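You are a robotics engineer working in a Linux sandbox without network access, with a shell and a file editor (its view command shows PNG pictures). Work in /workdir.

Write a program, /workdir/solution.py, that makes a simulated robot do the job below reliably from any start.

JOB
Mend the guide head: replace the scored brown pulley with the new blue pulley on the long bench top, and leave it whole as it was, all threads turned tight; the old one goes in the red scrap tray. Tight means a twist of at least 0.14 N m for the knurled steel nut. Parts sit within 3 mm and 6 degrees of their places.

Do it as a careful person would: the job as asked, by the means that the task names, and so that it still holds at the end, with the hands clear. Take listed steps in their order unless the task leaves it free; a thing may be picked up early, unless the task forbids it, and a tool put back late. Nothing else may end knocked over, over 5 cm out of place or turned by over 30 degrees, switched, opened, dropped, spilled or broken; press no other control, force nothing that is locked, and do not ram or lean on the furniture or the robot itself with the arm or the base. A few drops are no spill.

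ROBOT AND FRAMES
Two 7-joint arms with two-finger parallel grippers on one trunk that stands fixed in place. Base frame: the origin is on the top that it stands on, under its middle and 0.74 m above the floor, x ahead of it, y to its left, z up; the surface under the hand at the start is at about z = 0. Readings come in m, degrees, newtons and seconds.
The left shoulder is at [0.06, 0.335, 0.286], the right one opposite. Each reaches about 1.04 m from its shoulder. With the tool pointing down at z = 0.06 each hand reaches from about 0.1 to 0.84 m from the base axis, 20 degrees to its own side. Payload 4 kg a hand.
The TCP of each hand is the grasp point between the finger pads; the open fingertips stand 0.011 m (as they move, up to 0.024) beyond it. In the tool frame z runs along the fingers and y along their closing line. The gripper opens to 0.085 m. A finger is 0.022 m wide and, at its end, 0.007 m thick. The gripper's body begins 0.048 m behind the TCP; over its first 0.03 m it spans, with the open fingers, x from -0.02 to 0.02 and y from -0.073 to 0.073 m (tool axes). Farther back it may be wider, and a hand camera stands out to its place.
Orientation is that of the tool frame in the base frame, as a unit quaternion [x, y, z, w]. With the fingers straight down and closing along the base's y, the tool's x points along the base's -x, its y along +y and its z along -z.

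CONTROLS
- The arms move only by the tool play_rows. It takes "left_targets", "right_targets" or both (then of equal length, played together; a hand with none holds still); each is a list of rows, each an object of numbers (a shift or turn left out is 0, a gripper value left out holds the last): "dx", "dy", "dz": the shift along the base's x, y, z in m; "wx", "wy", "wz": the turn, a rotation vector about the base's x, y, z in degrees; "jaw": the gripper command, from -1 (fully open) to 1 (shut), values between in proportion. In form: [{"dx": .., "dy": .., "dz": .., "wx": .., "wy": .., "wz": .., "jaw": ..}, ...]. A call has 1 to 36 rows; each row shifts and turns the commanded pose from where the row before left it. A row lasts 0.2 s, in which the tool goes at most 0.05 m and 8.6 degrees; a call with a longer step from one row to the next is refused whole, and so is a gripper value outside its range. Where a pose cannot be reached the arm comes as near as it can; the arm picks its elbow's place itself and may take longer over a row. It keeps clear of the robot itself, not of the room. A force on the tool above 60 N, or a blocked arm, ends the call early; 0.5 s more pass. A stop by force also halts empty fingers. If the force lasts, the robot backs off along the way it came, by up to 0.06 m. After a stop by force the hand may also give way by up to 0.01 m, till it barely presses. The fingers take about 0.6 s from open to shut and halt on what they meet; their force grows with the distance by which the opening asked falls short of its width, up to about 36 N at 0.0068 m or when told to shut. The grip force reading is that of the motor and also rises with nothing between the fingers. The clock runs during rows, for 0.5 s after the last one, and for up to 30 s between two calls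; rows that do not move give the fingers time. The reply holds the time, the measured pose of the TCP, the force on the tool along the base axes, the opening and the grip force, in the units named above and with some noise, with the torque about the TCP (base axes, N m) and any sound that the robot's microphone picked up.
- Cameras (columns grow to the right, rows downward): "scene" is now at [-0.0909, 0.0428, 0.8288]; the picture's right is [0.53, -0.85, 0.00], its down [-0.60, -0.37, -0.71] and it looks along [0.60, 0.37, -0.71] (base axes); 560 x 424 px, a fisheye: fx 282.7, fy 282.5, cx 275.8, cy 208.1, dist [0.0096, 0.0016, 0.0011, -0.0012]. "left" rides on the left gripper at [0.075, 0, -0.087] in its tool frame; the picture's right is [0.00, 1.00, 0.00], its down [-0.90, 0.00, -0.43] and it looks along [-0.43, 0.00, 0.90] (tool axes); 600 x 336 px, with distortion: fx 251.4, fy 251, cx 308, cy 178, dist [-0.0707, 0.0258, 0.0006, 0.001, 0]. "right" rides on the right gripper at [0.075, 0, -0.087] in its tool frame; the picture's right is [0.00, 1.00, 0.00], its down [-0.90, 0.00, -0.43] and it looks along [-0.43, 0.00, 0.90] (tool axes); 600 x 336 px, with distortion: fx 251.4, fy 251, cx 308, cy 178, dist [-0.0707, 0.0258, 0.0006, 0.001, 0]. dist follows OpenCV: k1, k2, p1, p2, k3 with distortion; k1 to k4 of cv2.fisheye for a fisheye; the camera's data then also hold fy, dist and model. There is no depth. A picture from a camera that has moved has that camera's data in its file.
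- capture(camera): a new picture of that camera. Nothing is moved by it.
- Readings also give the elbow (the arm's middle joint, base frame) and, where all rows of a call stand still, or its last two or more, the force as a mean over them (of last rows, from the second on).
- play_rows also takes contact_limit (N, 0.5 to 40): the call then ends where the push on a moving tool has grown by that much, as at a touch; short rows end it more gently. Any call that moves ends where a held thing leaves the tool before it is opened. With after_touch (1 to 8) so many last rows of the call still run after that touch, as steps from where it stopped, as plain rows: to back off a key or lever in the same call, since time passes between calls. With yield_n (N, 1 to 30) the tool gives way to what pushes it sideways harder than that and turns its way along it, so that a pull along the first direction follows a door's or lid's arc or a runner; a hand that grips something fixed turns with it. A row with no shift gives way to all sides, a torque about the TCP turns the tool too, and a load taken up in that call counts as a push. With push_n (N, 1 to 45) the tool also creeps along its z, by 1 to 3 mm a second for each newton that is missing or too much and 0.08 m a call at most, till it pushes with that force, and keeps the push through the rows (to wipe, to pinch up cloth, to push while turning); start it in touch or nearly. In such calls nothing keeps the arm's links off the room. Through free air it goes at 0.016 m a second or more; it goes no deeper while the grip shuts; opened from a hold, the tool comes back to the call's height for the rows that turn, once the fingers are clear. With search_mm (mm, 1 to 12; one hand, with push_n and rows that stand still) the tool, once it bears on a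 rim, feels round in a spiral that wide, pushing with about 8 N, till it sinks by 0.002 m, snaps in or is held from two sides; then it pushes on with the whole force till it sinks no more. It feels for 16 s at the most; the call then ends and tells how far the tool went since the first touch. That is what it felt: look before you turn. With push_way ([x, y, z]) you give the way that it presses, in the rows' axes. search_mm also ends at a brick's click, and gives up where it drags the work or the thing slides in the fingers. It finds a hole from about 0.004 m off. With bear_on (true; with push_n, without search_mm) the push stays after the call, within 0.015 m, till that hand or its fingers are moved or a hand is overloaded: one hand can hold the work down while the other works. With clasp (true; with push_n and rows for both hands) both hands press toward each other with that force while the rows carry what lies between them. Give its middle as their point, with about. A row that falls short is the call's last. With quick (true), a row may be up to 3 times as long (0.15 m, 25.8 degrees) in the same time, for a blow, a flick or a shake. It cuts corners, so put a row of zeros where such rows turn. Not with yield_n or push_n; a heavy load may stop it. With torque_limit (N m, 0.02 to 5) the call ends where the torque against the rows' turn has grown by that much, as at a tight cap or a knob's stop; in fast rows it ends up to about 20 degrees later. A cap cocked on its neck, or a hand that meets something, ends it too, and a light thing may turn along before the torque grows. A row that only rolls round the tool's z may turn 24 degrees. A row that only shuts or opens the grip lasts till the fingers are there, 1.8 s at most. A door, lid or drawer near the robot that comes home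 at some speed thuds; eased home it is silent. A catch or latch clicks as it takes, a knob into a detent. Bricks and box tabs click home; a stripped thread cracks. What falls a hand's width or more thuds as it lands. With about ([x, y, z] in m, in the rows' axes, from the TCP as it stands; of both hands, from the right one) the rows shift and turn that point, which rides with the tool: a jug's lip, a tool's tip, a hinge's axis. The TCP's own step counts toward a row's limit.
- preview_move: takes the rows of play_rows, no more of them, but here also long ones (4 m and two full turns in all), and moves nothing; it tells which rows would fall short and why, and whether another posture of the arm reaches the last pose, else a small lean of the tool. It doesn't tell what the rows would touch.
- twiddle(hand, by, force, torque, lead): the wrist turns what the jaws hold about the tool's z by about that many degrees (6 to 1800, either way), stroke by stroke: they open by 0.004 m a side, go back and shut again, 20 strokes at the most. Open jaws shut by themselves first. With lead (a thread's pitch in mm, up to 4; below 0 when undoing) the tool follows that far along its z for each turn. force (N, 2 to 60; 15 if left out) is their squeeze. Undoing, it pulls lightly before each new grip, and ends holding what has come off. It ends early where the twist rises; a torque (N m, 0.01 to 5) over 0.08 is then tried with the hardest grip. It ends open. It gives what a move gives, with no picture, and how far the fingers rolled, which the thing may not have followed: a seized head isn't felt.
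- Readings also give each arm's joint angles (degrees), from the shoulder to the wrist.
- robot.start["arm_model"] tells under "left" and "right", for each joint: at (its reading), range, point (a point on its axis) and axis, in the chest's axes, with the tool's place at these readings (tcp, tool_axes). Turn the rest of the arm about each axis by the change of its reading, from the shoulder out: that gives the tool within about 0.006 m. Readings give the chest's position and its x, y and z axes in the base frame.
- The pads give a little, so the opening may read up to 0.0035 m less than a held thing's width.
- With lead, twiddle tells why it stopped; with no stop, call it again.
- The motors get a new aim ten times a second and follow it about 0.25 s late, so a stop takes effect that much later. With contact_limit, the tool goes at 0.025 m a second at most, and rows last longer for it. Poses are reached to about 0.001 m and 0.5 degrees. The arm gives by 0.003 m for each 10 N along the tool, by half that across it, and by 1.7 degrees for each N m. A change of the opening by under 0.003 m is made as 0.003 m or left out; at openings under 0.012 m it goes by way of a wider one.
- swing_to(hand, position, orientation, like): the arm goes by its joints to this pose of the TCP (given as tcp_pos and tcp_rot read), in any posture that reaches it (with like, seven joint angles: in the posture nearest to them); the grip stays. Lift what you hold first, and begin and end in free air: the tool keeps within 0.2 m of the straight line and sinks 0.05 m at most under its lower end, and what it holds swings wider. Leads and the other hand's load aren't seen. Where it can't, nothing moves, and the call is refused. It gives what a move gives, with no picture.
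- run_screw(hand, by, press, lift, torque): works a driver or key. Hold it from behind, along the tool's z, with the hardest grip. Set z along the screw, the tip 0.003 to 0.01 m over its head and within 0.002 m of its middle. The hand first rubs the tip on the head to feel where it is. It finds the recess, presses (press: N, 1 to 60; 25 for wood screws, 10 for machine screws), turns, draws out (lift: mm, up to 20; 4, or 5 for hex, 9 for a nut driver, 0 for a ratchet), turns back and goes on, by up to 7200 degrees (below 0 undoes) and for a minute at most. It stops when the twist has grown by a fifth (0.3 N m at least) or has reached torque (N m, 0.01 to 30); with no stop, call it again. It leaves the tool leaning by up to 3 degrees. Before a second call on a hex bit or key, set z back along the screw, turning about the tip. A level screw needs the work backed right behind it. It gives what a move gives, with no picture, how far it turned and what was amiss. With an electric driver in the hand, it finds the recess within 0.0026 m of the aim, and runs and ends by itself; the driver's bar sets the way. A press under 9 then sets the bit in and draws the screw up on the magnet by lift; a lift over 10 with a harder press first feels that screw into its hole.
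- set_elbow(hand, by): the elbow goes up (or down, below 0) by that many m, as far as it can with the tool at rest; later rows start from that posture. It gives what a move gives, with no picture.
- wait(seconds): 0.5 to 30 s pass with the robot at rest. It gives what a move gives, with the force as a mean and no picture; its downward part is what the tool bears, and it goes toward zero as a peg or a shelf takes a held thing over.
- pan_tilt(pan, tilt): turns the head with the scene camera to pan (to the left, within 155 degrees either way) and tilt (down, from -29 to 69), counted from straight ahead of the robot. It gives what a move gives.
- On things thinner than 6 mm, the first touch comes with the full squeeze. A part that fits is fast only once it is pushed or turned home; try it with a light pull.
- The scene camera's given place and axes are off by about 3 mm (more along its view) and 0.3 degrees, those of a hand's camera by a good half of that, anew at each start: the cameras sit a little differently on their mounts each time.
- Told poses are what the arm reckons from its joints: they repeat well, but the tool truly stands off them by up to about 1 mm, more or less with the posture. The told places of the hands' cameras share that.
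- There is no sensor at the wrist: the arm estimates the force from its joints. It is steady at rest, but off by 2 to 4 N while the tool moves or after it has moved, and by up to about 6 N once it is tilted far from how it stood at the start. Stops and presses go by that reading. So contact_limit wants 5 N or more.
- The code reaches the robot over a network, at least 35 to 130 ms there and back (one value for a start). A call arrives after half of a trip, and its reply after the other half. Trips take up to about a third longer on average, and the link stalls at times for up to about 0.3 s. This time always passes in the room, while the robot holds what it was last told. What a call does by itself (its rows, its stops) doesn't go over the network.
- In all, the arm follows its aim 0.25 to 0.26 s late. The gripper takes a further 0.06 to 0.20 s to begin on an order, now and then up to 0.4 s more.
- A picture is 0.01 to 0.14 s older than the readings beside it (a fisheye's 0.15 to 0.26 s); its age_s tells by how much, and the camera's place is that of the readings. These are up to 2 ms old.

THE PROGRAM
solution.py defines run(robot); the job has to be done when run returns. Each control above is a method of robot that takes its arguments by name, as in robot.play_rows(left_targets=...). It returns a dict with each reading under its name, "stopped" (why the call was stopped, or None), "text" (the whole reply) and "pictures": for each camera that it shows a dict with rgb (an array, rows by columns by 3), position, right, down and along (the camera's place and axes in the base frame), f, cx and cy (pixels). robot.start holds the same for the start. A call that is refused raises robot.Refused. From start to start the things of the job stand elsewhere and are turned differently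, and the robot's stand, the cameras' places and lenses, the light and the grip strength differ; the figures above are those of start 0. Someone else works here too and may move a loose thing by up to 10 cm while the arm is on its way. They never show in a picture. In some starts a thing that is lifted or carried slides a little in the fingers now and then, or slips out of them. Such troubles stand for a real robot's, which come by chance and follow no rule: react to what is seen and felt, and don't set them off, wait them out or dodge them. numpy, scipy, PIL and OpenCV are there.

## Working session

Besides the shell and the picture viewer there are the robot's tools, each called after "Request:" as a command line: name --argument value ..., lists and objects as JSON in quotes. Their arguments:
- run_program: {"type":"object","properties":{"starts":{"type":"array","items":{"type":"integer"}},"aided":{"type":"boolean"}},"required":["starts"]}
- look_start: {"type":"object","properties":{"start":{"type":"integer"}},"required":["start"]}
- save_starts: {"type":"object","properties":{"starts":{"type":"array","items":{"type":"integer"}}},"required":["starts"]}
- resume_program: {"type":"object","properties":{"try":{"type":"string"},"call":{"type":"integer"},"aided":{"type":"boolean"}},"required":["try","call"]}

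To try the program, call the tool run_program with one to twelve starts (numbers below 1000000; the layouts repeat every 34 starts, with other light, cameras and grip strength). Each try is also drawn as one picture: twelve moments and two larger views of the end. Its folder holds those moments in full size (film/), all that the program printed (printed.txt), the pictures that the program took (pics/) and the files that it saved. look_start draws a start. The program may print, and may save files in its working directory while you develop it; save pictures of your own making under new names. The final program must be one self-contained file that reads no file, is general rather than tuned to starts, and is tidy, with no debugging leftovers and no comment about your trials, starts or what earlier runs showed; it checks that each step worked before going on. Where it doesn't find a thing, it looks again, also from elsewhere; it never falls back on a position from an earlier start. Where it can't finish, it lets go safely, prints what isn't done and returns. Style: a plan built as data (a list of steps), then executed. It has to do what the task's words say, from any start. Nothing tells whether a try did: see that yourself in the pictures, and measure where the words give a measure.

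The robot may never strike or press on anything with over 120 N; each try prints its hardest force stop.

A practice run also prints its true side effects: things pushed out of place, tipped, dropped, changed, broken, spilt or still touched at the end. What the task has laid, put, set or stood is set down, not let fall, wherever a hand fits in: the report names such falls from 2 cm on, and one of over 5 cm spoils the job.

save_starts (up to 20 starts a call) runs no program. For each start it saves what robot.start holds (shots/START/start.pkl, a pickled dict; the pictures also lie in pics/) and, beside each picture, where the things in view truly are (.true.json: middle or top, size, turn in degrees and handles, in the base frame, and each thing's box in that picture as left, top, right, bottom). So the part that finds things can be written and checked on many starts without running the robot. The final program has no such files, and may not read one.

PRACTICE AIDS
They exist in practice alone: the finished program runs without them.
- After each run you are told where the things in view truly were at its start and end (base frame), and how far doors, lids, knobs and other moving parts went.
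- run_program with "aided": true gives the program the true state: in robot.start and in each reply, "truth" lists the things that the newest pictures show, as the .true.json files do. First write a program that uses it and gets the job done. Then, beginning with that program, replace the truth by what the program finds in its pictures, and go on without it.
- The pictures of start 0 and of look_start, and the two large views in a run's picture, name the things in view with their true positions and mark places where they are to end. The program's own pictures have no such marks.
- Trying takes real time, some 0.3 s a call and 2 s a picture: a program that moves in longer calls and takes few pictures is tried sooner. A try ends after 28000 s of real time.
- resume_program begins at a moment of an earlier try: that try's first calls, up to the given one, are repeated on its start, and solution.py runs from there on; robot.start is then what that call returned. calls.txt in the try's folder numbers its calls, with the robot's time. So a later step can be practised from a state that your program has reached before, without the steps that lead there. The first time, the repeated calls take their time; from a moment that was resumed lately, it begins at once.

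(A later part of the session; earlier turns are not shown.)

View /workdir/dev/m1.png

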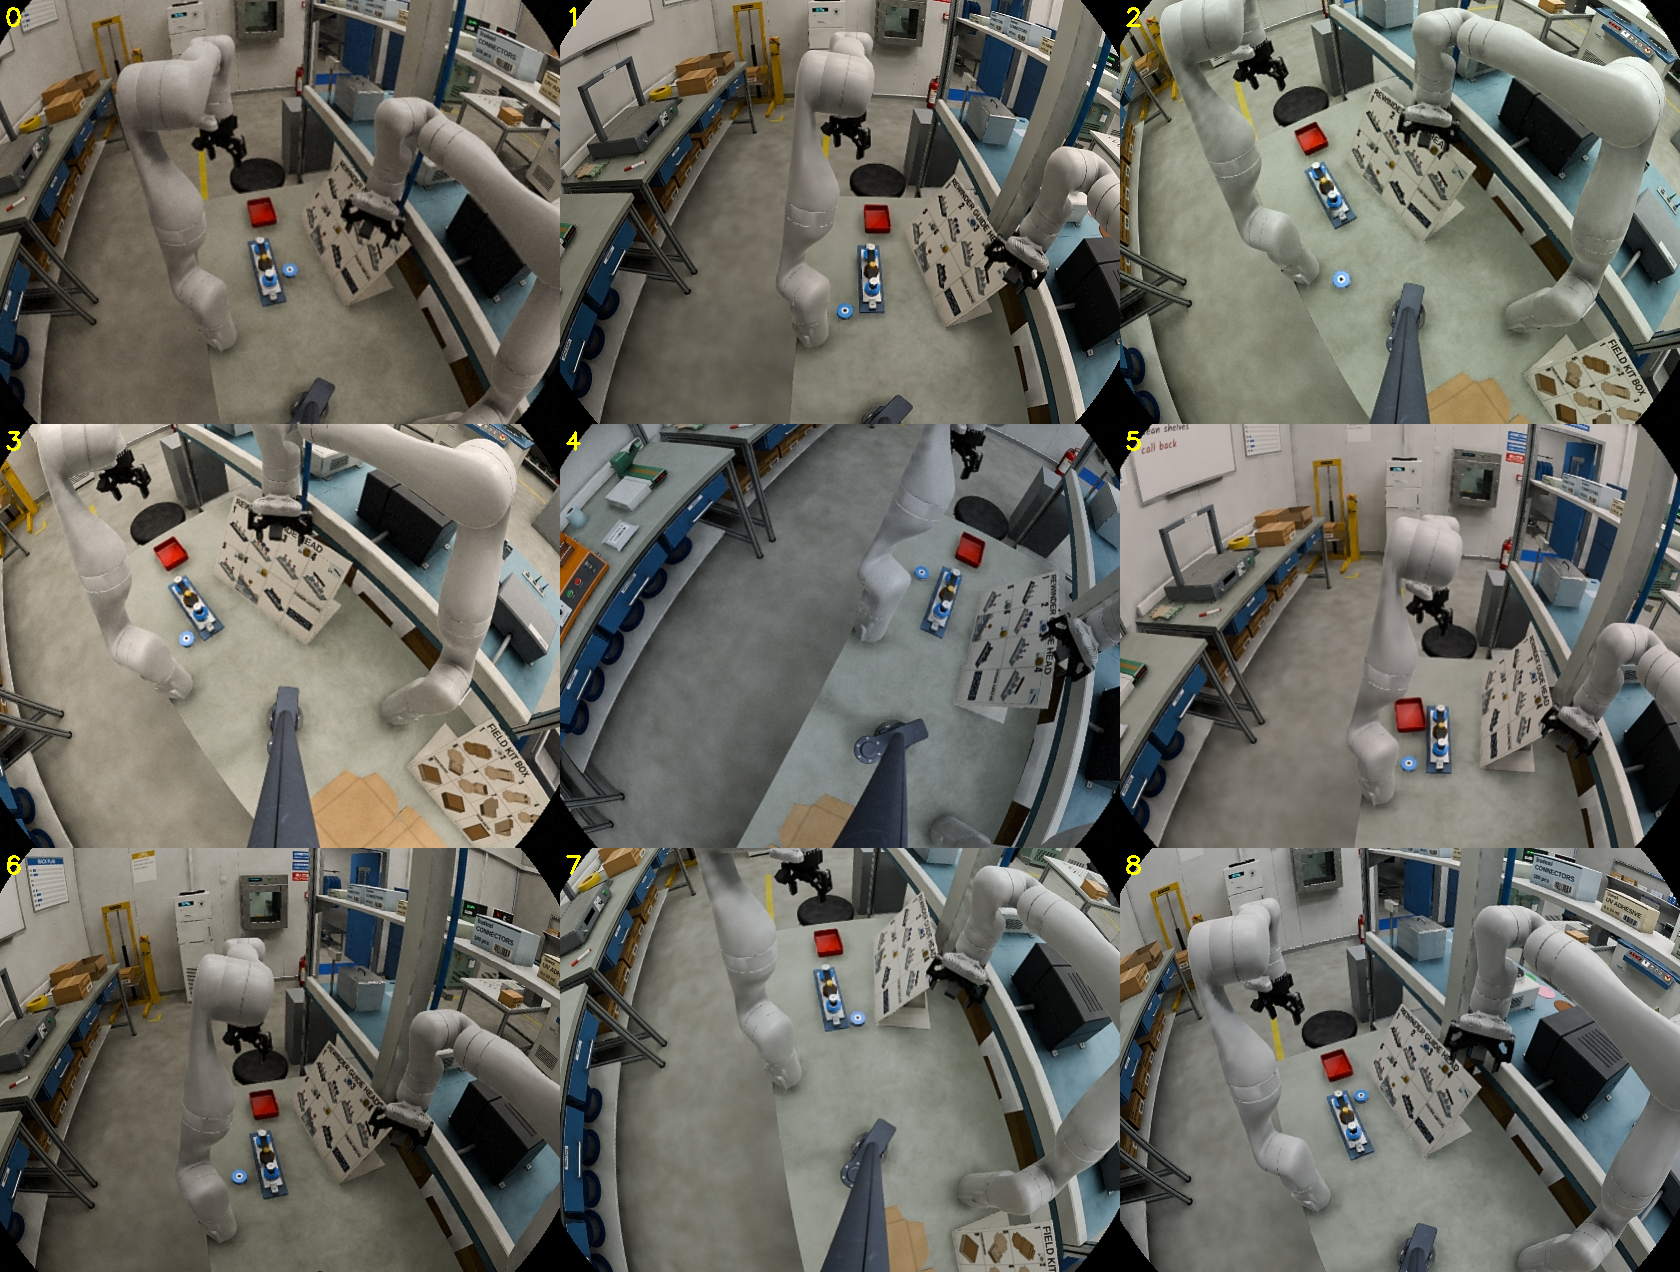

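View /workdir/dev/m2.png

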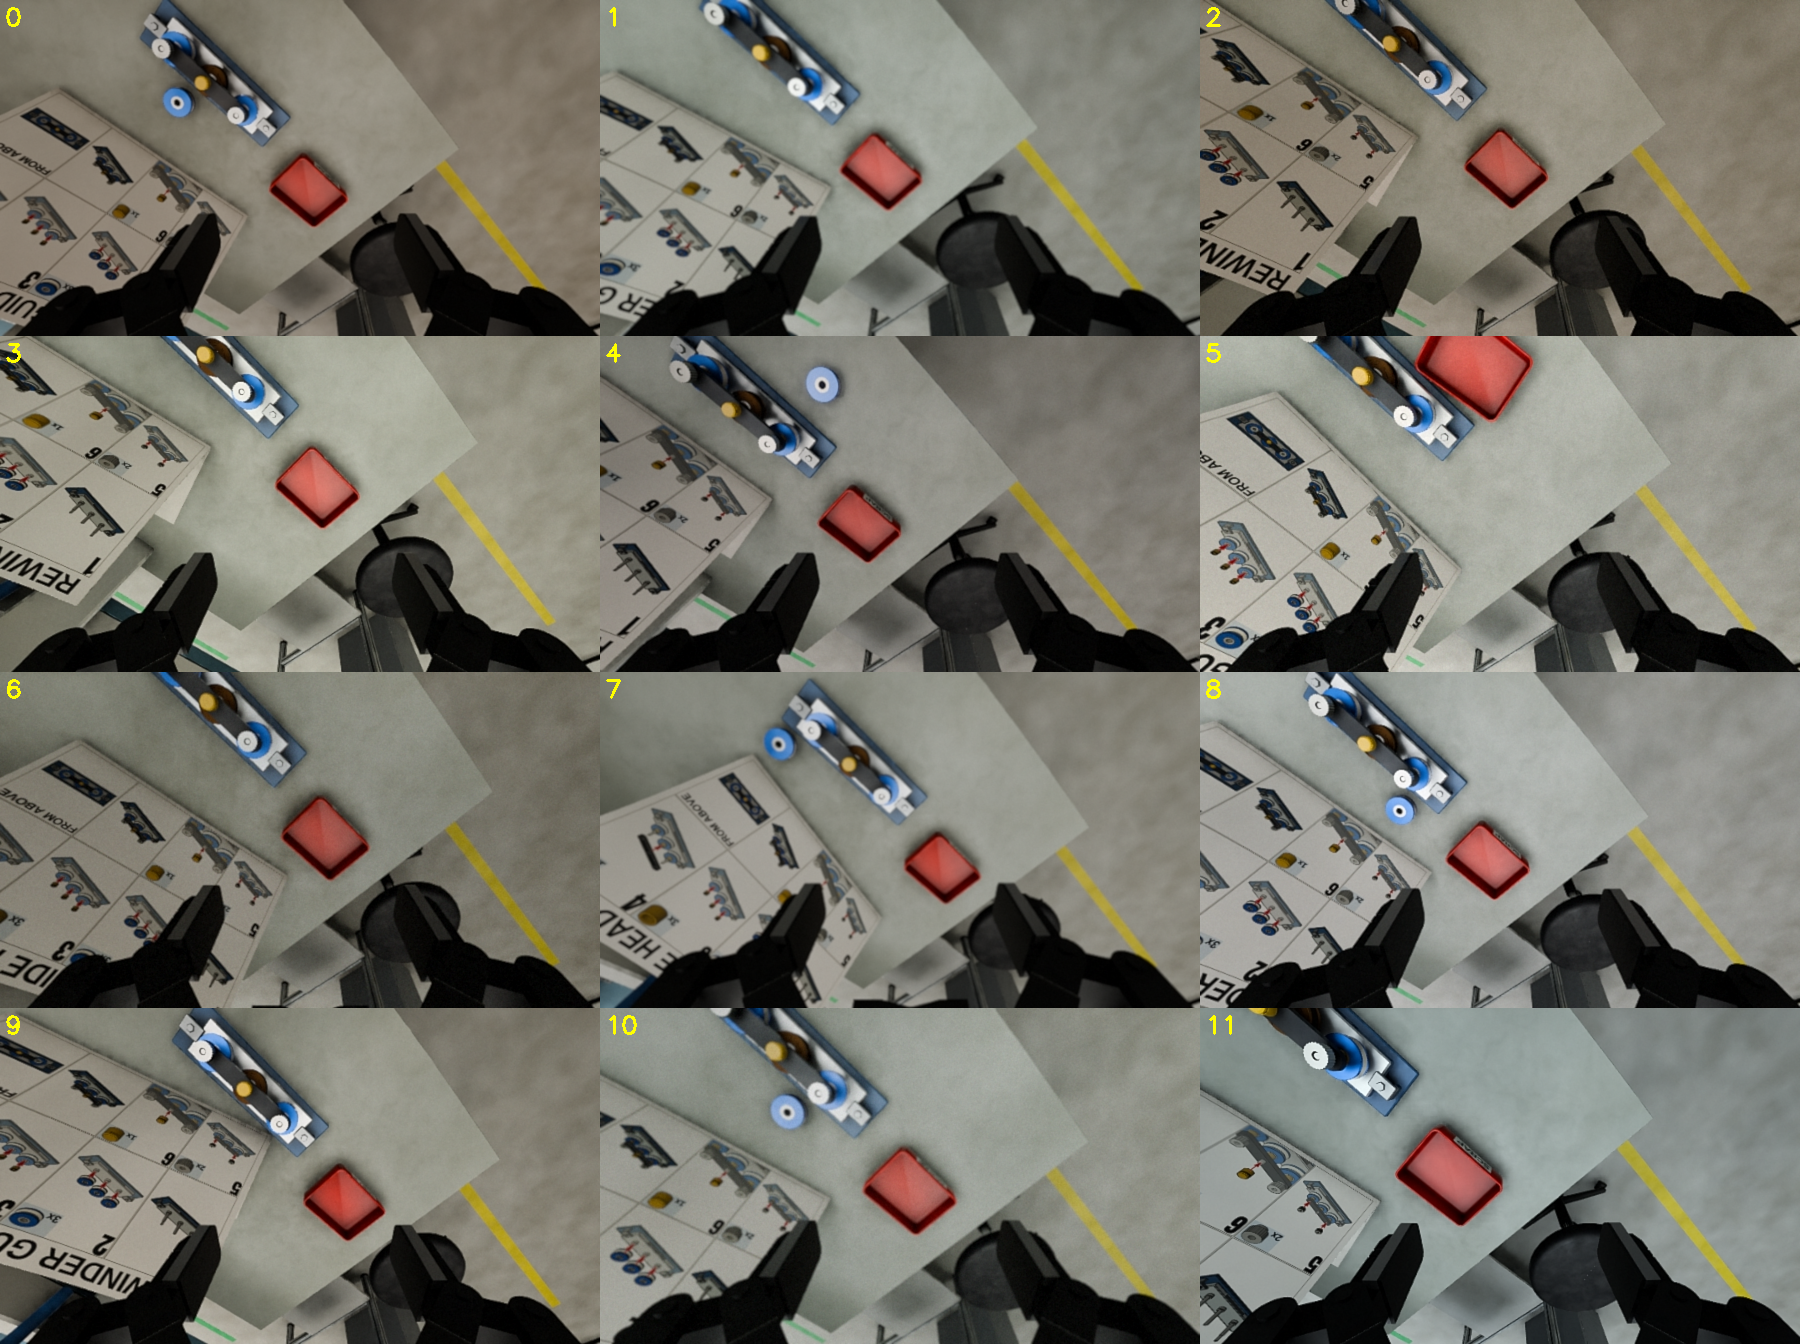

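```bash
cd /workdir; cat > dev/summ.py <<'E'
import json,pickle,glob
import numpy as np
def truth(s):
    T={}
    for c in ['scene','left','right']:
        for t in json.load(open(f'shots/{s}/pics/000_{c}.true.json'))['things']:
            T[(t['name'],tuple(t.get('centre',t.get('top'))))]=t
    return list(T.values())
if __name__=='__main__':
  names=set()
  for s in range(34):
    d=pickle.load(open(f'shots/{s}/start.pkl','rb'))
    T=truth(s)
    names|={(t['name'],tuple(t['size'])) for t in T}
    g=lambda n:[t for t in T if t['name']==n]
    f=lambda L:' '.join(f"{t['centre'][:2]}/{t['yaw']:.0f}" for t in L)
    print(s,'bar',f(g('black bridge bar')),'old',f(g('scored brown pulley')),'new',f([t for t in g('blue pulley') if t['centre'][2]<0.02]),'tray',f(g('red scrap tray')),'leaf',f(g('leaflet')))
  print(names)
E
python3 dev/summ.py
```

```text
0 bar [0.332, 0.346]/-135 old [0.332, 0.346]/-135 new [0.369, 0.272]/59 tray [0.544, 0.502]/-135 leaf [0.55, 0.148]/-131
1 bar [0.332, 0.346]/-135 old [0.332, 0.346]/-135 new [0.178, 0.313]/118 tray [0.544, 0.502]/-135 leaf [0.55, 0.167]/-123
2 bar [0.332, 0.346]/-135 old [0.332, 0.346]/-135 new [0.058, 0.207]/-137 tray [0.544, 0.502]/-135 leaf [0.434, 0.113]/-127
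3 bar [0.332, 0.346]/-135 old [0.332, 0.346]/-135 new [0.206, 0.334]/44 tray [0.544, 0.502]/-135 leaf [0.431, 0.081]/-124
4 bar [0.332, 0.346]/-135 old [0.332, 0.346]/-135 new [0.302, 0.461]/-68 tray [0.544, 0.502]/-135 leaf [0.424, 0.115]/-133
5 bar [0.332, 0.346]/-135 old [0.332, 0.346]/-135 new [0.187, 0.337]/-26 tray [0.317, 0.476]/54 leaf [0.569, 0.223]/-142
6 bar [0.332, 0.346]/-135 old [0.332, 0.346]/-135 new [0.23, 0.387]/38 tray [0.544, 0.502]/-135 leaf [0.577, 0.207]/-128
7 bar [0.368, 0.382]/-135 old [0.368, 0.382]/-135 new [0.34, 0.252]/-5 tray [0.58, 0.537]/-135 leaf [0.586, 0.218]/-150
8 bar [0.332, 0.346]/-135 old [0.332, 0.346]/-135 new [0.445, 0.349]/-106 tray [0.544, 0.502]/-135 leaf [0.509, 0.165]/-131
9 bar [0.368, 0.382]/-135 old [0.368, 0.382]/-135 new [0.12, 0.252]/-130 tray [0.58, 0.537]/-135 leaf [0.443, 0.177]/-117
10 bar [0.297, 0.382]/-135 old [0.297, 0.382]/-135 new [0.376, 0.354]/120 tray [0.509, 0.537]/-135 leaf [0.494, 0.168]/-123
11 bar [0.332, 0.346]/-135 old [0.332, 0.346]/-135 new [0.267, 0.472]/86 tray [0.544, 0.502]/-135 leaf [0.533, 0.153]/-130
12 bar [0.332, 0.346]/-135 old [0.332, 0.346]/-135 new [0.261, 0.085]/-57 tray [0.544, 0.502]/-135 leaf [0.554, 0.247]/-138
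13 bar [0.332, 0.346]/-135 old [0.332, 0.346]/-135 new [0.129, 0.209]/-170 tray [0.544, 0.502]/-135 leaf [0.478, 0.095]/-116
14 bar [0.332, 0.346]/-135 old [0.332, 0.346]/-135 new [0.09, 0.195]/-177 tray [0.544, 0.502]/-135 leaf [0.483, 0.112]/-139
15 bar [0.332, 0.417]/-135 old [0.332, 0.417]/-135 new [0.152, 0.283]/61 tray [0.544, 0.573]/-135 leaf [0.564, 0.315]/-143
16 bar [0.332, 0.346]/-135 old [0.332, 0.346]/-135 new [0.408, 0.279]/-8 tray [0.544, 0.502]/-135 leaf [0.578, 0.185]/-139
17 bar [0.332, 0.417]/-135 old [0.332, 0.417]/-135 new [0.234, 0.281]/74 tray [0.544, 0.573]/-135 leaf [0.608, 0.322]/-123
18 bar [0.297, 0.382]/-135 old [0.297, 0.382]/-135 new [0.184, 0.243]/-101 tray [0.509, 0.537]/-135 leaf [0.55, 0.292]/-145
19 bar [0.332, 0.346]/-135 old [0.332, 0.346]/-135 new [0.354, 0.277]/-150 tray [0.544, 0.502]/-135 leaf [0.456, 0.122]/-144
20 bar [0.332, 0.346]/-135 old [0.332, 0.346]/-135 new [0.219, 0.206]/21 tray [0.544, 0.502]/-135 leaf [0.543, 0.192]/-128
21 bar [0.332, 0.346]/-135 old [0.332, 0.346]/-135 new [0.032, 0.238]/141 tray [0.544, 0.502]/-135 leaf [0.51, 0.152]/-143
22 bar [0.368, 0.382]/-135 old [0.368, 0.382]/-135 new [0.184, 0.253]/-116 tray [0.58, 0.537]/-135 leaf [0.519, 0.128]/-137
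23 bar [0.332, 0.346]/-135 old [0.332, 0.346]/-135 new [0.225, 0.37]/131 tray [0.544, 0.502]/-135 leaf [0.541, 0.174]/-135
24 bar [0.368, 0.382]/-135 old [0.368, 0.382]/-135 new [0.477, 0.346]/-26 tray [0.58, 0.537]/-135 leaf [0.565, 0.164]/-137
25 bar [0.332, 0.346]/-135 old [0.332, 0.346]/-135 new [0.244, 0.369]/-174 tray [0.544, 0.502]/-135 leaf [0.464, 0.132]/-124
26 bar [0.332, 0.346]/-135 old [0.332, 0.346]/-135 new [0.301, 0.433]/-76 tray [0.544, 0.502]/-135 leaf [0.436, 0.108]/-127
27 bar [0.332, 0.417]/-135 old [0.332, 0.417]/-135 new  tray [0.544, 0.573]/-135 leaf [0.578, 0.27]/-129
28 bar [0.332, 0.346]/-135 old [0.332, 0.346]/-135 new [0.179, 0.244]/-20 tray [0.544, 0.502]/-135 leaf [0.575, 0.248]/-143
29 bar [0.332, 0.346]/-135 old [0.332, 0.346]/-135 new [0.279, 0.193]/-71 tray [0.544, 0.502]/-135 leaf [0.441, 0.113]/-133
30 bar [0.332, 0.346]/-135 old [0.332, 0.346]/-135 new [0.181, 0.328]/155 tray [0.544, 0.502]/-135 leaf [0.481, 0.156]/-133
31 bar [0.332, 0.346]/-135 old [0.332, 0.346]/-135 new [0.372, 0.253]/-157 tray [0.544, 0.502]/-135 leaf [0.539, 0.129]/-137
32 bar [0.332, 0.346]/-135 old [0.332, 0.346]/-135 new [0.221, 0.221]/157 tray [0.544, 0.502]/-135 leaf [0.448, 0.102]/-117
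33 bar [0.368, 0.382]/-135 old [0.368, 0.382]/-135 new [0.196, 0.418]/-31 tray [0.58, 0.537]/-135 leaf [0.48, 0.084]/-123
{('brass spacer', (0.018, 0.018, 0.012)), ('head scrap', (0.124, 0.094)), ('yellow axle cap', (0.019, 0.019, 0.015)), ('black bridge bar', (0.164, 0.024, 0.009)), ('knurled steel nut', (0.025, 0.025, 0.018)), ('scored brown pulley', (0.05, 0.05, 0.018)), ('red scrap tray', (0.13, 0.1, 0.035)), ('blue pulley', (0.05, 0.05, 0.018)), ('leaflet', (0.42, 0.193, 0.265))}
```

```bash
cd /workdir; cat > dev/lib0.py <<'E'
import numpy as np, cv2
from scipy.spatial.transform import Rotation as Rot
class Arm:
    def __init__(s, robot, hand):
        s.r=robot; s.h=hand; s.last=robot.start
        s.p=np.array(robot.start[hand+'_tcp_pos']); s.R=Rot.from_quat(robot.start[hand+'_tcp_rot'])
    def upd(s,rep):
        s.last=rep; s.p=np.array(rep[s.h+'_tcp_pos']); s.R=Rot.from_quat(rep[s.h+'_tcp_rot']); return rep
    def rows(s,rows,**k):
        return s.upd(s.r.play_rows(**{s.h+'_targets':rows},**k))
    def go(s,p=None,R=None,jaw=None,step=0.04,**k):
        p=s.p if p is None else np.array(p,float); R=s.R if R is None else R
        d=p-s.p; w=np.degrees((R*s.R.inv()).as_rotvec())
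        n=int(max(1,np.ceil(np.linalg.norm(d)/step),np.ceil(np.linalg.norm(w)/8)))
        row=dict(dx=d[0]/n,dy=d[1]/n,dz=d[2]/n,wx=w[0]/n,wy=w[1]/n,wz=w[2]/n)
        if jaw is not None: row['jaw']=jaw
        while n>0:
            m=min(n,36); rep=s.rows([row]*m,**k); n-=m
        return rep
def down(yaw,lean=0):
    return Rot.from_euler('z',yaw,degrees=True)*Rot.from_quat([0,1,0,0])*Rot.from_euler('y',lean,degrees=True)
CAM=np.array([0.075,0,-0.087]); ALONG=np.array([-0.428,0,0.904])
def look_pose(target,R,dist):
    return np.array(target)-R.apply(CAM+ALONG*dist)
E
cat dev/lib0.py > solution.py; cat >> solution.py <<'E'
def run(robot):
    L=Arm(robot,'left')
    c=np.array([0.332,0.346,0.06])
    R=down(-45,0)
    rep=L.go([0.30,0.36,0.36],R); print(rep['text'], list(rep['pictures']))
    # leaflet
    R=down(-41,-35); print(R.apply(ALONG))
    rep=L.go(look_pose([0.55,0.148,0.133],R,0.30),R); print(rep['text']); robot.capture(camera='left')
    R=down(-45,0)
    L.go([0.30,0.36,0.30],R)
    rep=L.go(look_pose(c,R,0.17),R); print(rep['text']); robot.capture(camera='left')
    R=down(-45,-35)
    L.go(L.p+[0,0,0.05])
    rep=L.go(look_pose(c,R,0.19),R); print(rep['text']); robot.capture(camera='left')
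    R=down(-45,25)
    rep=L.go(look_pose(c,R,0.19),R); print(rep['text']); robot.capture(camera='left')
    rep=L.go(look_pose([0.369,0.272,0.018],R,0.2),R); print(rep['text']); robot.capture(camera='left')
E
```

```text
(no output)
```

Request:
run_program --starts '[0]' --aided true

```text
start 0: the program ran to its end; ended at 17 s after 13 calls; force stops 0; side effects: none; picture: runs/003_start0/film.png
truly, at the start (base frame, m): blue pulley middle [0.379, 0.393, 0.039], turned -135.0 degrees; blue pulley middle [0.369, 0.272, 0.009], turned 59.0 degrees; blue pulley middle [0.286, 0.3, 0.039], turned -135.0 degrees; black bridge bar middle [0.332, 0.346, 0.065], turned -135.0 degrees; knurled steel nut middle [0.379, 0.393, 0.078], turned -135.0 degrees; knurled steel nut middle [0.286, 0.3, 0.078], turned -135.0 degrees; yellow axle cap middle [0.332, 0.346, 0.077], turned -135.0 degrees; scored brown pulley middle [0.332, 0.346, 0.039], turned -135.0 degrees; head scrap top [0.544, 0.502, 0.004], turned -135.0 degrees; leaflet middle [0.55, 0.148, 0.133], turned -131.0 degrees; red scrap tray middle [0.544, 0.502, 0.018], turned -135.0 degrees
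truly, at the end (base frame, m): blue pulley middle [0.379, 0.393, 0.039], turned -135.0 degrees; brass spacer middle [0.379, 0.393, 0.054], turned -135.0 degrees; blue pulley middle [0.369, 0.272, 0.009], turned 59.0 degrees; brass spacer middle [0.332, 0.346, 0.054], turned -135.0 degrees; blue pulley middle [0.286, 0.3, 0.039], turned -135.0 degrees; brass spacer middle [0.286, 0.3, 0.054], turned -135.0 degrees; black bridge bar middle [0.332, 0.346, 0.065], turned -135.0 degrees; knurled steel nut middle [0.379, 0.393, 0.078], turned -135.0 degrees; knurled steel nut middle [0.286, 0.3, 0.078], turned -135.0 degrees; yellow axle cap middle [0.332, 0.346, 0.077], turned -135.0 degrees; scored brown pulley middle [0.332, 0.346, 0.039], turned -135.0 degrees; head scrap top [0.544, 0.502, 0.004], turned -135.0 degrees; leaflet middle [0.55, 0.148, 0.133], turned -131.0 degrees; red scrap tray middle [0.544, 0.502, 0.018], turned -135.0 degrees
os: [0.2983, 0.382, 0.1302]
left_tcp_rot: [0.366, 0.888, -0.109, 0.255]
left_force: [-0.1, -0.8, -1.0]
left_torque: [0.0, -0.12, -0.01]
left_width: 0.0853
left_gripper_force: 0.0
left_joint angles: [-107.8, 51.6, -88.1, 145.0, 49.3, 28.3, -151.8]
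left_elbow: [-0.051, 0.6371, 0.5521]
left hand out of reach, approached as far as the arm can: row 5 (row 5: joint 4 at its end (1 is at the shoulder); short by 0.006 m and 3.0 degrees)
right_tcp_pos: [0.369, 0.0715, 0.3242]
right_tcp_rot: [0.0, 1.0, 0.001, 0.0]
right_force: [0.0, 0.1, 0.3]
right_torque: [0.0, -0.02, -0.01]
right_width: 0.0853
right_gripper_force: 0.1
right_joint angles: [52.5, 27.3, 0.5, 67.5, -0.3, 85.2, 128.0]
right_elbow: [0.1819, -0.1801, 0.6598]
left joints allow a turn about the tool's z of: [360.0, -100.0]
chest position: [-0.0001, 0.0001, 0.2858]
chest axes: [[1.0, 0.0001, 0.0], [-0.0001, 1.0, 0.0], [0.0, 0.0, 1.0]]
head pan, tilt: [31.7, 45.0]
t: 15.6
left_tcp_pos: [0.3533, 0.3246, 0.1398]
left_tcp_rot: [0.376, 0.901, 0.083, -0.201]
left_force: [-0.4, 2.2, 0.6]
left_torque: [-0.32, -0.03, 0.03]
left_width: 0.0853
left_gripper_force: 0.0
left_joint angles: [-10.3, 32.4, -34.6, 111.1, 28.5, 69.4, -175.3]
left_elbow: [0.2779, 0.3759, 0.6429]
right_tcp_pos: [0.3693, 0.0712, 0.3239]
right_tcp_rot: [0.0, 1.0, 0.0, 0.0]
right_force: [-0.2, 0.3, 0.8]
right_torque: [-0.01, -0.03, 0.04]
right_width: 0.0853
right_gripper_force: 0.2
right_joint angles: [52.5, 27.4, 0.5, 67.5, -0.3, 85.2, 128.0]
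right_elbow: [0.1819, -0.1801, 0.6598]
left joints allow a turn about the tool's z of: [360.0, -50.0]
chest position: [-0.0001, 0.0001, 0.2858]
chest axes: [[1.0, -0.0001, 0.0], [0.0001, 1.0, 0.0], [0.0, 0.0, 1.0]]
head pan, tilt: [31.7, 45.0]
t: 16.8
left_tcp_pos: [0.3904, 0.2499, 0.1074]
left_tcp_rot: [0.375, 0.901, 0.084, -0.202]
left_force: [0.3, 1.4, 0.6]
left_torque: [-0.25, -0.01, 0.11]
left_width: 0.0853
left_gripper_force: 0.1
left_joint angles: [8.5, 38.7, -20.5, 101.6, 21.6, 68.2, -175.2]
left_elbow: [0.319, 0.297, 0.616]
right_tcp_pos: [0.3692, 0.0714, 0.3239]
right_tcp_rot: [0.0, 1.0, 0.0, 0.0]
right_force: [-0.4, 0.4, 0.7]
right_torque: [-0.01, -0.06, 0.04]
right_width: 0.0853
right_gripper_force: 0.1
right_joint angles: [52.5, 27.4, 0.5, 67.4, -0.3, 85.2, 128.0]
right_elbow: [0.1822, -0.1801, 0.659]
left joints allow a turn about the tool's z of: [360.0, -20.0]
chest position: [-0.0001, 0.0001, 0.2858]
chest axes: [[1.0, 0.0, 0.0], [0.0, 1.0, 0.0], [0.0, 0.0, 1.0]]
head pan, tilt: [31.7, 45.0]
```

```bash
cd /workdir; ls runs/003_start0 runs/003_start0/pics runs/003_start0/film; cat runs/003_start0/calls.txt | cut -c1-200; head -30 runs/003_start0/printed.txt
```

```text
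runs/003_start0:
calls.txt
film
film.png
pics
printed.txt
solution.py

runs/003_start0/film:
00_0s.png
01_0s.png
02_6s.png
03_6s.png
04_6s.png
05_6s.png
06_13s.png
07_13s.png
08_13s.png
09_13s.png
10_17s.png
11_17s.png

runs/003_start0/pics:
000_left.json
000_left.png
000_right.json
000_right.png
000_scene.json
000_scene.png
003_left.json
003_left.png
007_left.json
007_left.png
011_left.json
011_left.png
013_left.json
013_left.png
015_left.json
015_left.png
1 1.8 s play_rows
2 4.0 s play_rows
3 4.0 s capture
4 5.8 s play_rows
5 7.3 s play_rows
6 7.4 s capture
7 8.3 s play_rows
8 13.1 s play_rows
9 13.2 s capture
10 15.6 s play_rows
11 15.6 s capture
12 16.8 s play_rows
13 16.8 s capture
t: 1.8
left_tcp_pos: [0.2996, 0.3603, 0.3597]
left_tcp_rot: [0.383, 0.924, 0.003, 0.0]
left_force: [-0.5, 0.8, 0.6]
left_torque: [-0.11, 0.03, -0.15]
left_width: 0.0853
left_gripper_force: 0.0
left_joint angles: [10.6, -10.7, 14.0, 106.0, 2.9, 84.2, -132.1]
left_elbow: [-0.0138, 0.35, 0.7]
right_tcp_pos: [0.3691, 0.0714, 0.3239]
right_tcp_rot: [0.0, 1.0, 0.0, 0.0]
right_force: [0.2, 0.0, 0.1]
right_torque: [0.03, 0.01, -0.01]
right_width: 0.0853
right_gripper_force: 0.0
right_joint angles: [52.5, 27.4, 0.6, 67.4, -0.3, 85.2, 128.0]
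right_elbow: [0.1819, -0.18, 0.6589]
left joints allow a turn about the tool's z of: [360.0, -40.0]
chest position: [-0.0001, 0.0001, 0.2858]
chest axes: [[1.0, 0.0, 0.0], [0.0, 1.0, 0.0], [0.0, 0.0, 1.0]]
head pan, tilt: [31.7, 45.0] []
[ 0.65592577 -0.57018758 -0.49502273]
t: 4.0
left_tcp_pos: [0.4374, 0.2459, 0.2534]
left_tcp_rot: [0.335, 0.892, -0.108, 0.283]
left_force: [0.2, 0.9, -0.8]
left_torque: [-0.07, 0.01, -0.09]
left_width: 0.0853
left_gripper_force: 0.1
left_joint angles: [13.1, -0.1, 21.5, 129.8, -48.3, 36.1, -94.0]
```

View /workdir/runs/003_start0/film.png

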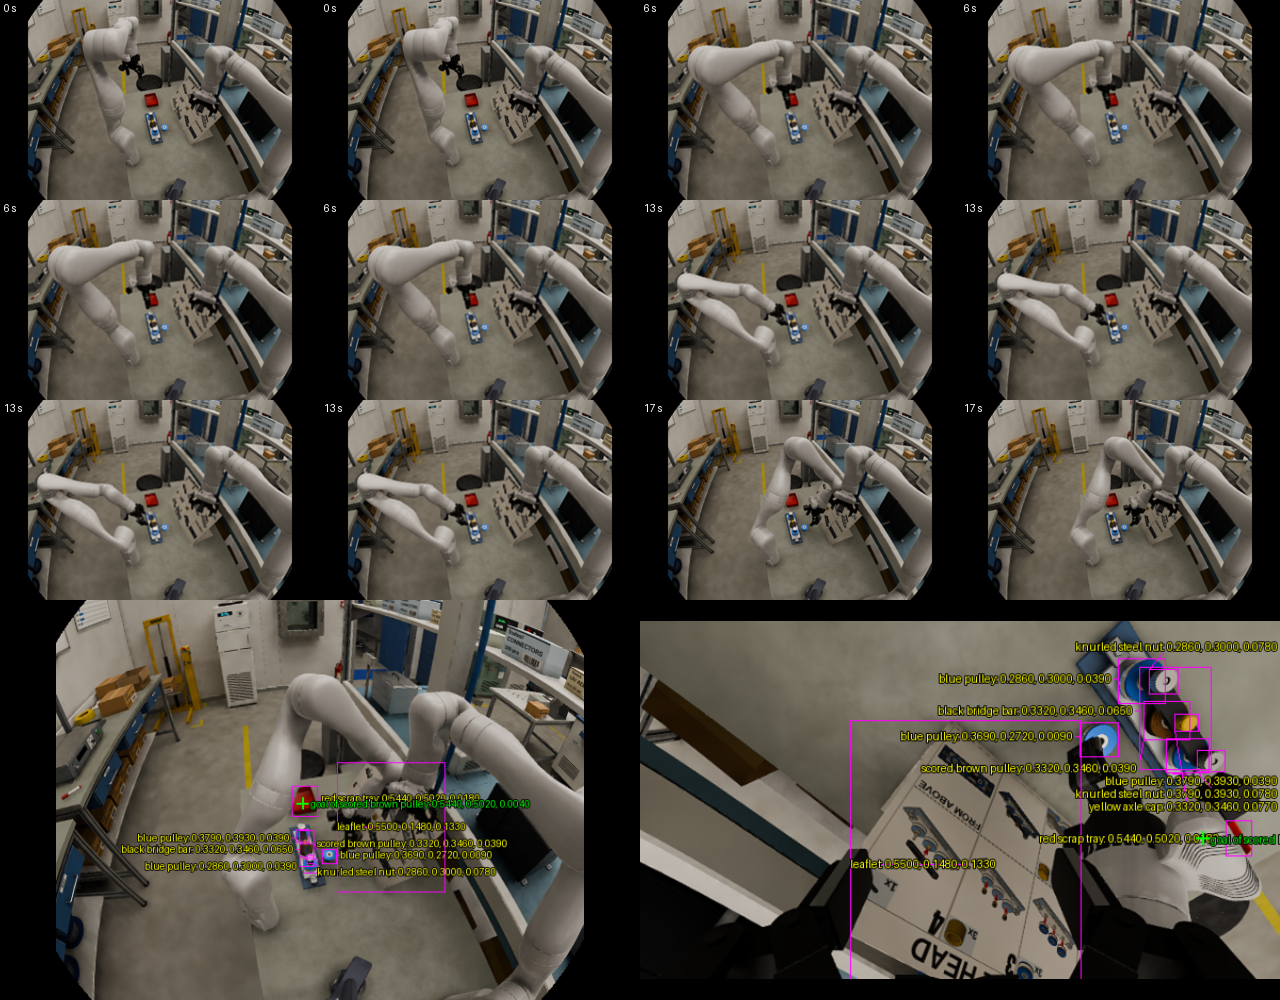

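```bash
cd /workdir; cat > dev/grid.py <<'E'
import sys,cv2,numpy as np
# grid.py out scale cols files...
out,sc,cols=sys.argv[1],float(sys.argv[2]),int(sys.argv[3])
ims=[]
for f in sys.argv[4:]:
    im=cv2.resize(cv2.imread(f),None,fx=sc,fy=sc,interpolation=cv2.INTER_CUBIC if sc>1 else cv2.INTER_AREA)
    cv2.putText(im,f.split('/')[-1][:-4],(5,18),0,0.55,(0,255,255),1); ims.append(im)
H=max(i.shape[0] for i in ims);W=max(i.shape[1] for i in ims)
ims=[cv2.copyMakeBorder(i,0,H-i.shape[0],0,W-i.shape[1],0) for i in ims]
while len(ims)%cols: ims.append(ims[0]*0)
cv2.imwrite(out,np.vstack([np.hstack(ims[i:i+cols]) for i in range(0,len(ims),cols)]))
E
P=runs/003_start0/pics; python3 dev/grid.py dev/g.png 1.6 2 $P/007_left.png $P/011_left.png $P/013_left.png $P/015_left.png; python3 -c "
import cv2
im=cv2.imread('$P/003_left.png'); cv2.imwrite('dev/g2.png',cv2.resize(im[::-1,::-1],None,fx=2.5,fy=2.5,interpolation=cv2.INTER_CUBIC))"
```

```text
(no output)
```

View /workdir/dev/g.png

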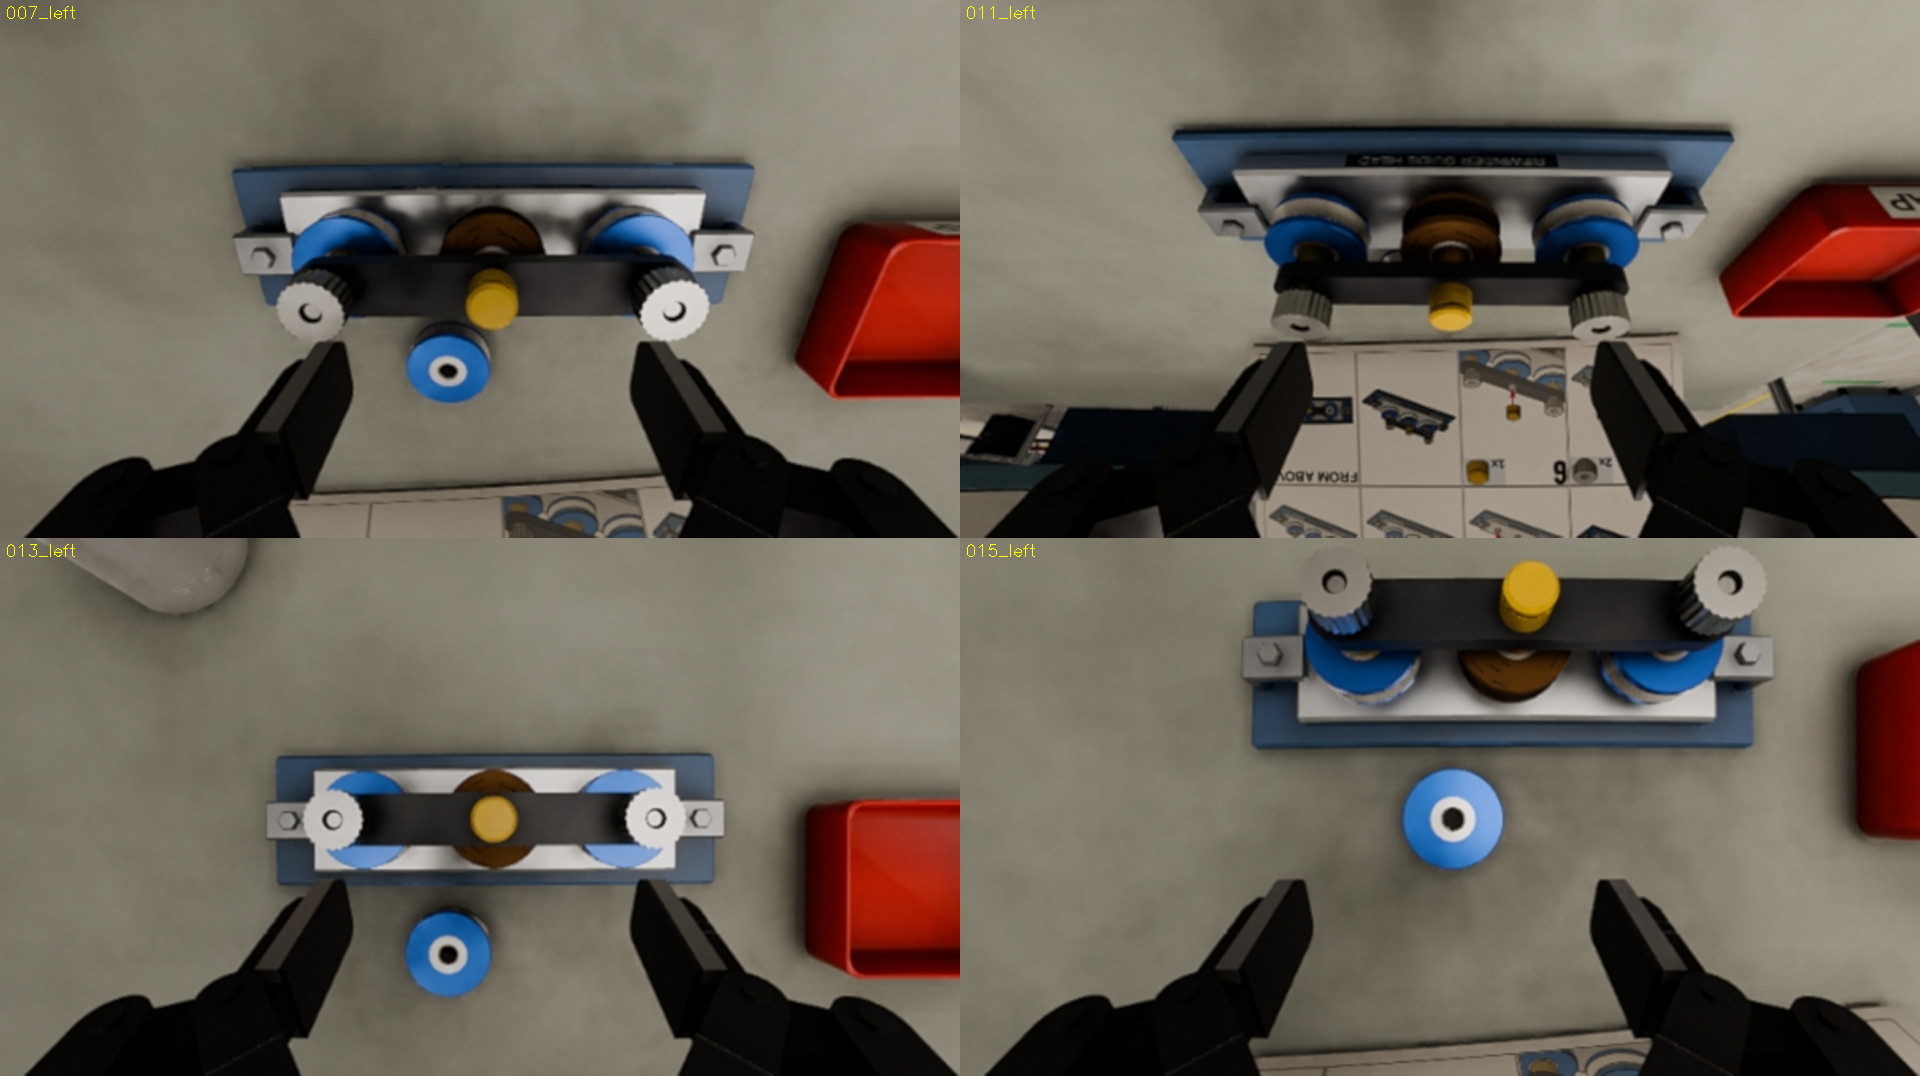

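View /workdir/dev/g2.png

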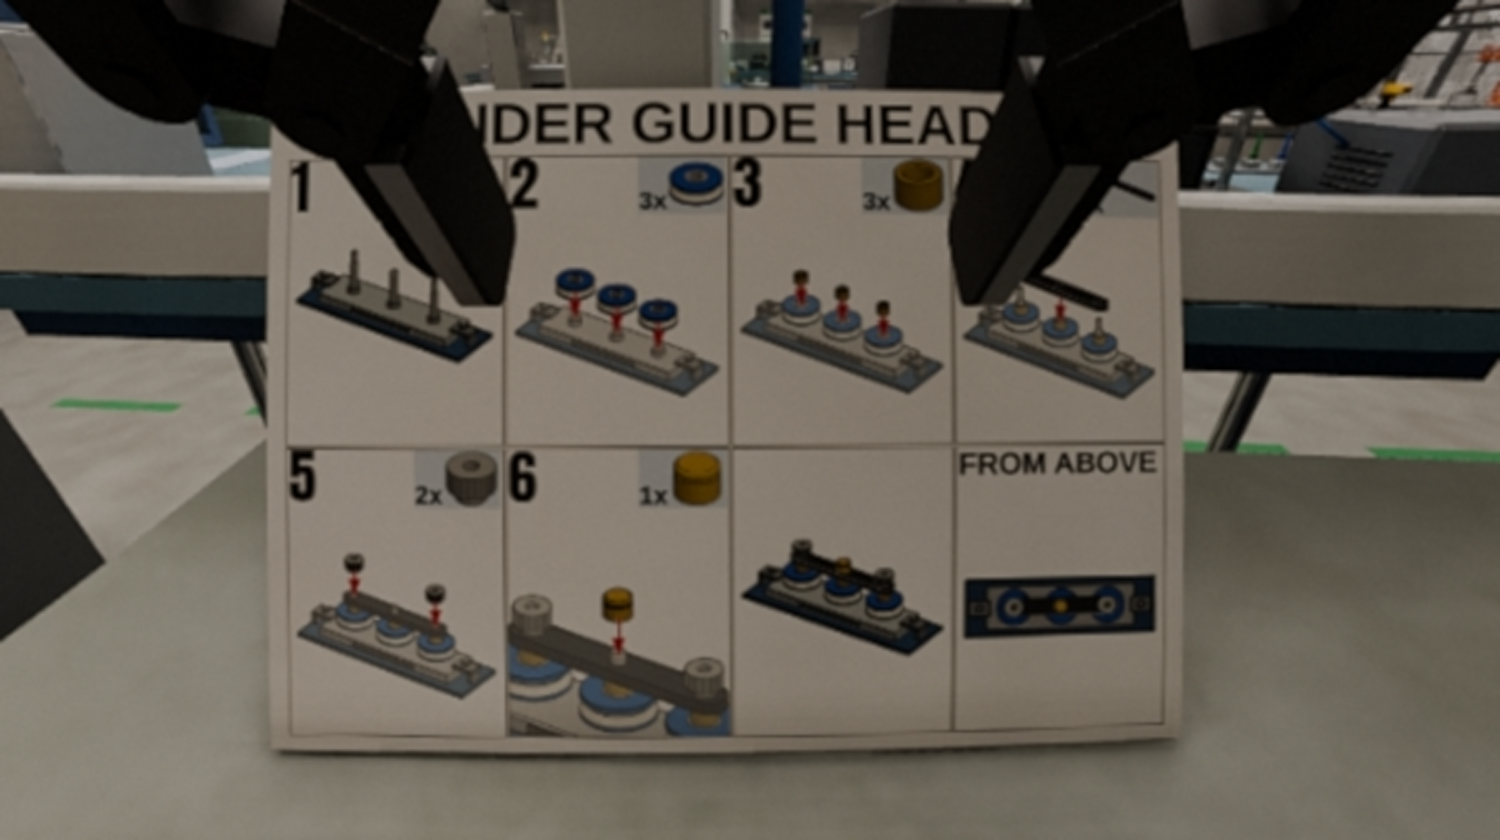

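```bash
cd /workdir; cat > dev/lib0.py <<'E'
import numpy as np, cv2
from scipy.spatial.transform import Rotation as Rot
class Arm:
    def __init__(s, robot, hand):
        s.r=robot; s.h=hand; s.upd(robot.start)
    def upd(s,rep):
        s.last=rep; s.p=np.array(rep[s.h+'_tcp_pos']); s.R=Rot.from_quat(rep[s.h+'_tcp_rot']); return rep
    def say(s,tag):
        r=s.last;h=s.h
        e=(s.R*Rot.from_quat([0,1,0,0]).inv()).as_euler('zyx',degrees=True)
        known=('t:','left_','right_','chest','head pan','right joints','left joints')
        extra=[l for l in r['text'].split('\n') if not l.startswith(known)]
        print(tag,'t',r['t'],'p',r[h+'_tcp_pos'],'e',e.round(1),'F',r[h+'_force'],'T',r[h+'_torque'],'w',r[h+'_width'],r[h+'_gripper_force'],'j7',r[h+'_joint angles'][6],r['stopped'],extra)
    def rows(s,rows,**k):
        return s.upd(s.r.play_rows(**{s.h+'_targets':rows},**k))
    def go(s,p=None,R=None,jaw=None,step=0.04,**k):
        p=s.p if p is None else np.array(p,float); R=s.R if R is None else R
        d=p-s.p; w=np.degrees((R*s.R.inv()).as_rotvec())
        n=int(max(1,np.ceil(np.linalg.norm(d)/step),np.ceil(np.linalg.norm(w)/8)))
        row=dict(dx=d[0]/n,dy=d[1]/n,dz=d[2]/n,wx=w[0]/n,wy=w[1]/n,wz=w[2]/n)
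        if jaw is not None: row['jaw']=jaw
        while n>0:
            m=min(n,36); rep=s.rows([row]*m,**k); n-=m
        return rep
    def jaw(s,j): return s.rows([dict(jaw=j)])
    def cap(s,cam=None):
        r=s.r.capture(camera=cam or s.h)
        return r
def J(w): return 1-2*w/0.085
def down(yaw,lean=0):
    return Rot.from_euler('z',yaw,degrees=True)*Rot.from_quat([0,1,0,0])*Rot.from_euler('y',lean,degrees=True)
CAM=np.array([0.075,0,-0.087]); ALONG=np.array([-0.428,0,0.904])
def look_pose(target,R,dist):
    return np.array(target)-R.apply(CAM+ALONG*dist)
def tr(r,*names):
    for t in r.get('truth',[]) if not isinstance(r.get('truth'),dict) else r['truth']['things']:
        if any(n in t['name'] for n in names): print('    ',t['name'],t.get('centre'),t['yaw'],t.get('tilt'))
U=np.array([1,1,0])/2**.5; V=np.array([-1,1,0])/2**.5; Z=np.array([0,0,1.])
C=0.48*U+0.01*V
E
cat dev/lib0.py > solution.py; cat >> solution.py <<'E'
def run(robot):
    L=Arm(robot,'left')
    R=down(-45)
    P=C+0.12*U+0.13*V
    L.go(P+0.2*Z,R,jaw=1); L.say('over')
    L.go(P+0.04*Z,R); L.say('low')
    L.go(P+0.015*Z,R,step=0.002,contact_limit=5); L.say('touch shut')
    robot.wait(seconds=1); 
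    L.go(P+0.04*Z,R,jaw=J(0.05)); L.jaw(J(0.05)); L.say('low')
    L.go(P+0.01*Z,R,step=0.002,contact_limit=5); L.say('touch 50')
    L.go(P+0.04*Z,R,jaw=-1); L.jaw(-1);L.say('low')
    L.go(P+0.0*Z,R,step=0.002,contact_limit=5); L.say('touch open')
    L.go(P+0.14*Z,R,jaw=J(0.04))
    L.go(C+0.14*Z,R); L.say('above cap')
    L.go(C+0.096*Z,R); L.say('at cap'); L.go(C+0.096*Z,R); L.say('at cap')
    L.cap()
    L.jaw(1); L.say('shut')
    for i in range(8):
        L.rows([dict(dz=0.001)]*2); L.say('pull')
    L.go(C+0.13*Z,R); L.say('up'); tr(L.cap(),'cap')
    L.go(P+0.13*Z,R); L.go(P+0.035*Z,R); L.go(P+0.02*Z,R,step=0.002,contact_limit=5); L.say('set')
    L.jaw(J(0.04)); L.go(P+0.14*Z,R); tr(L.cap(),'cap')
    N=C+0.066*U
    R=down(-90)
    L.go(N+0.14*Z,R); L.go(N+0.098*Z,R);L.go(N+0.098*Z,R); L.say('at nut'); L.cap()
    L.upd(robot.twiddle(hand='left',by=-360,force=20,torque=0.6,lead=-1.25)); L.say('tw'); tr(L.cap(),'nut')
    L.upd(robot.twiddle(hand='left',by=-720,force=20,torque=0.6,lead=-1.25)); L.say('tw'); tr(L.cap(),'nut')
    L.upd(robot.twiddle(hand='left',by=-1800,force=20,torque=0.6,lead=-1.25)); L.say('tw'); tr(L.cap(),'nut')
E
```

```text
(no output)
```

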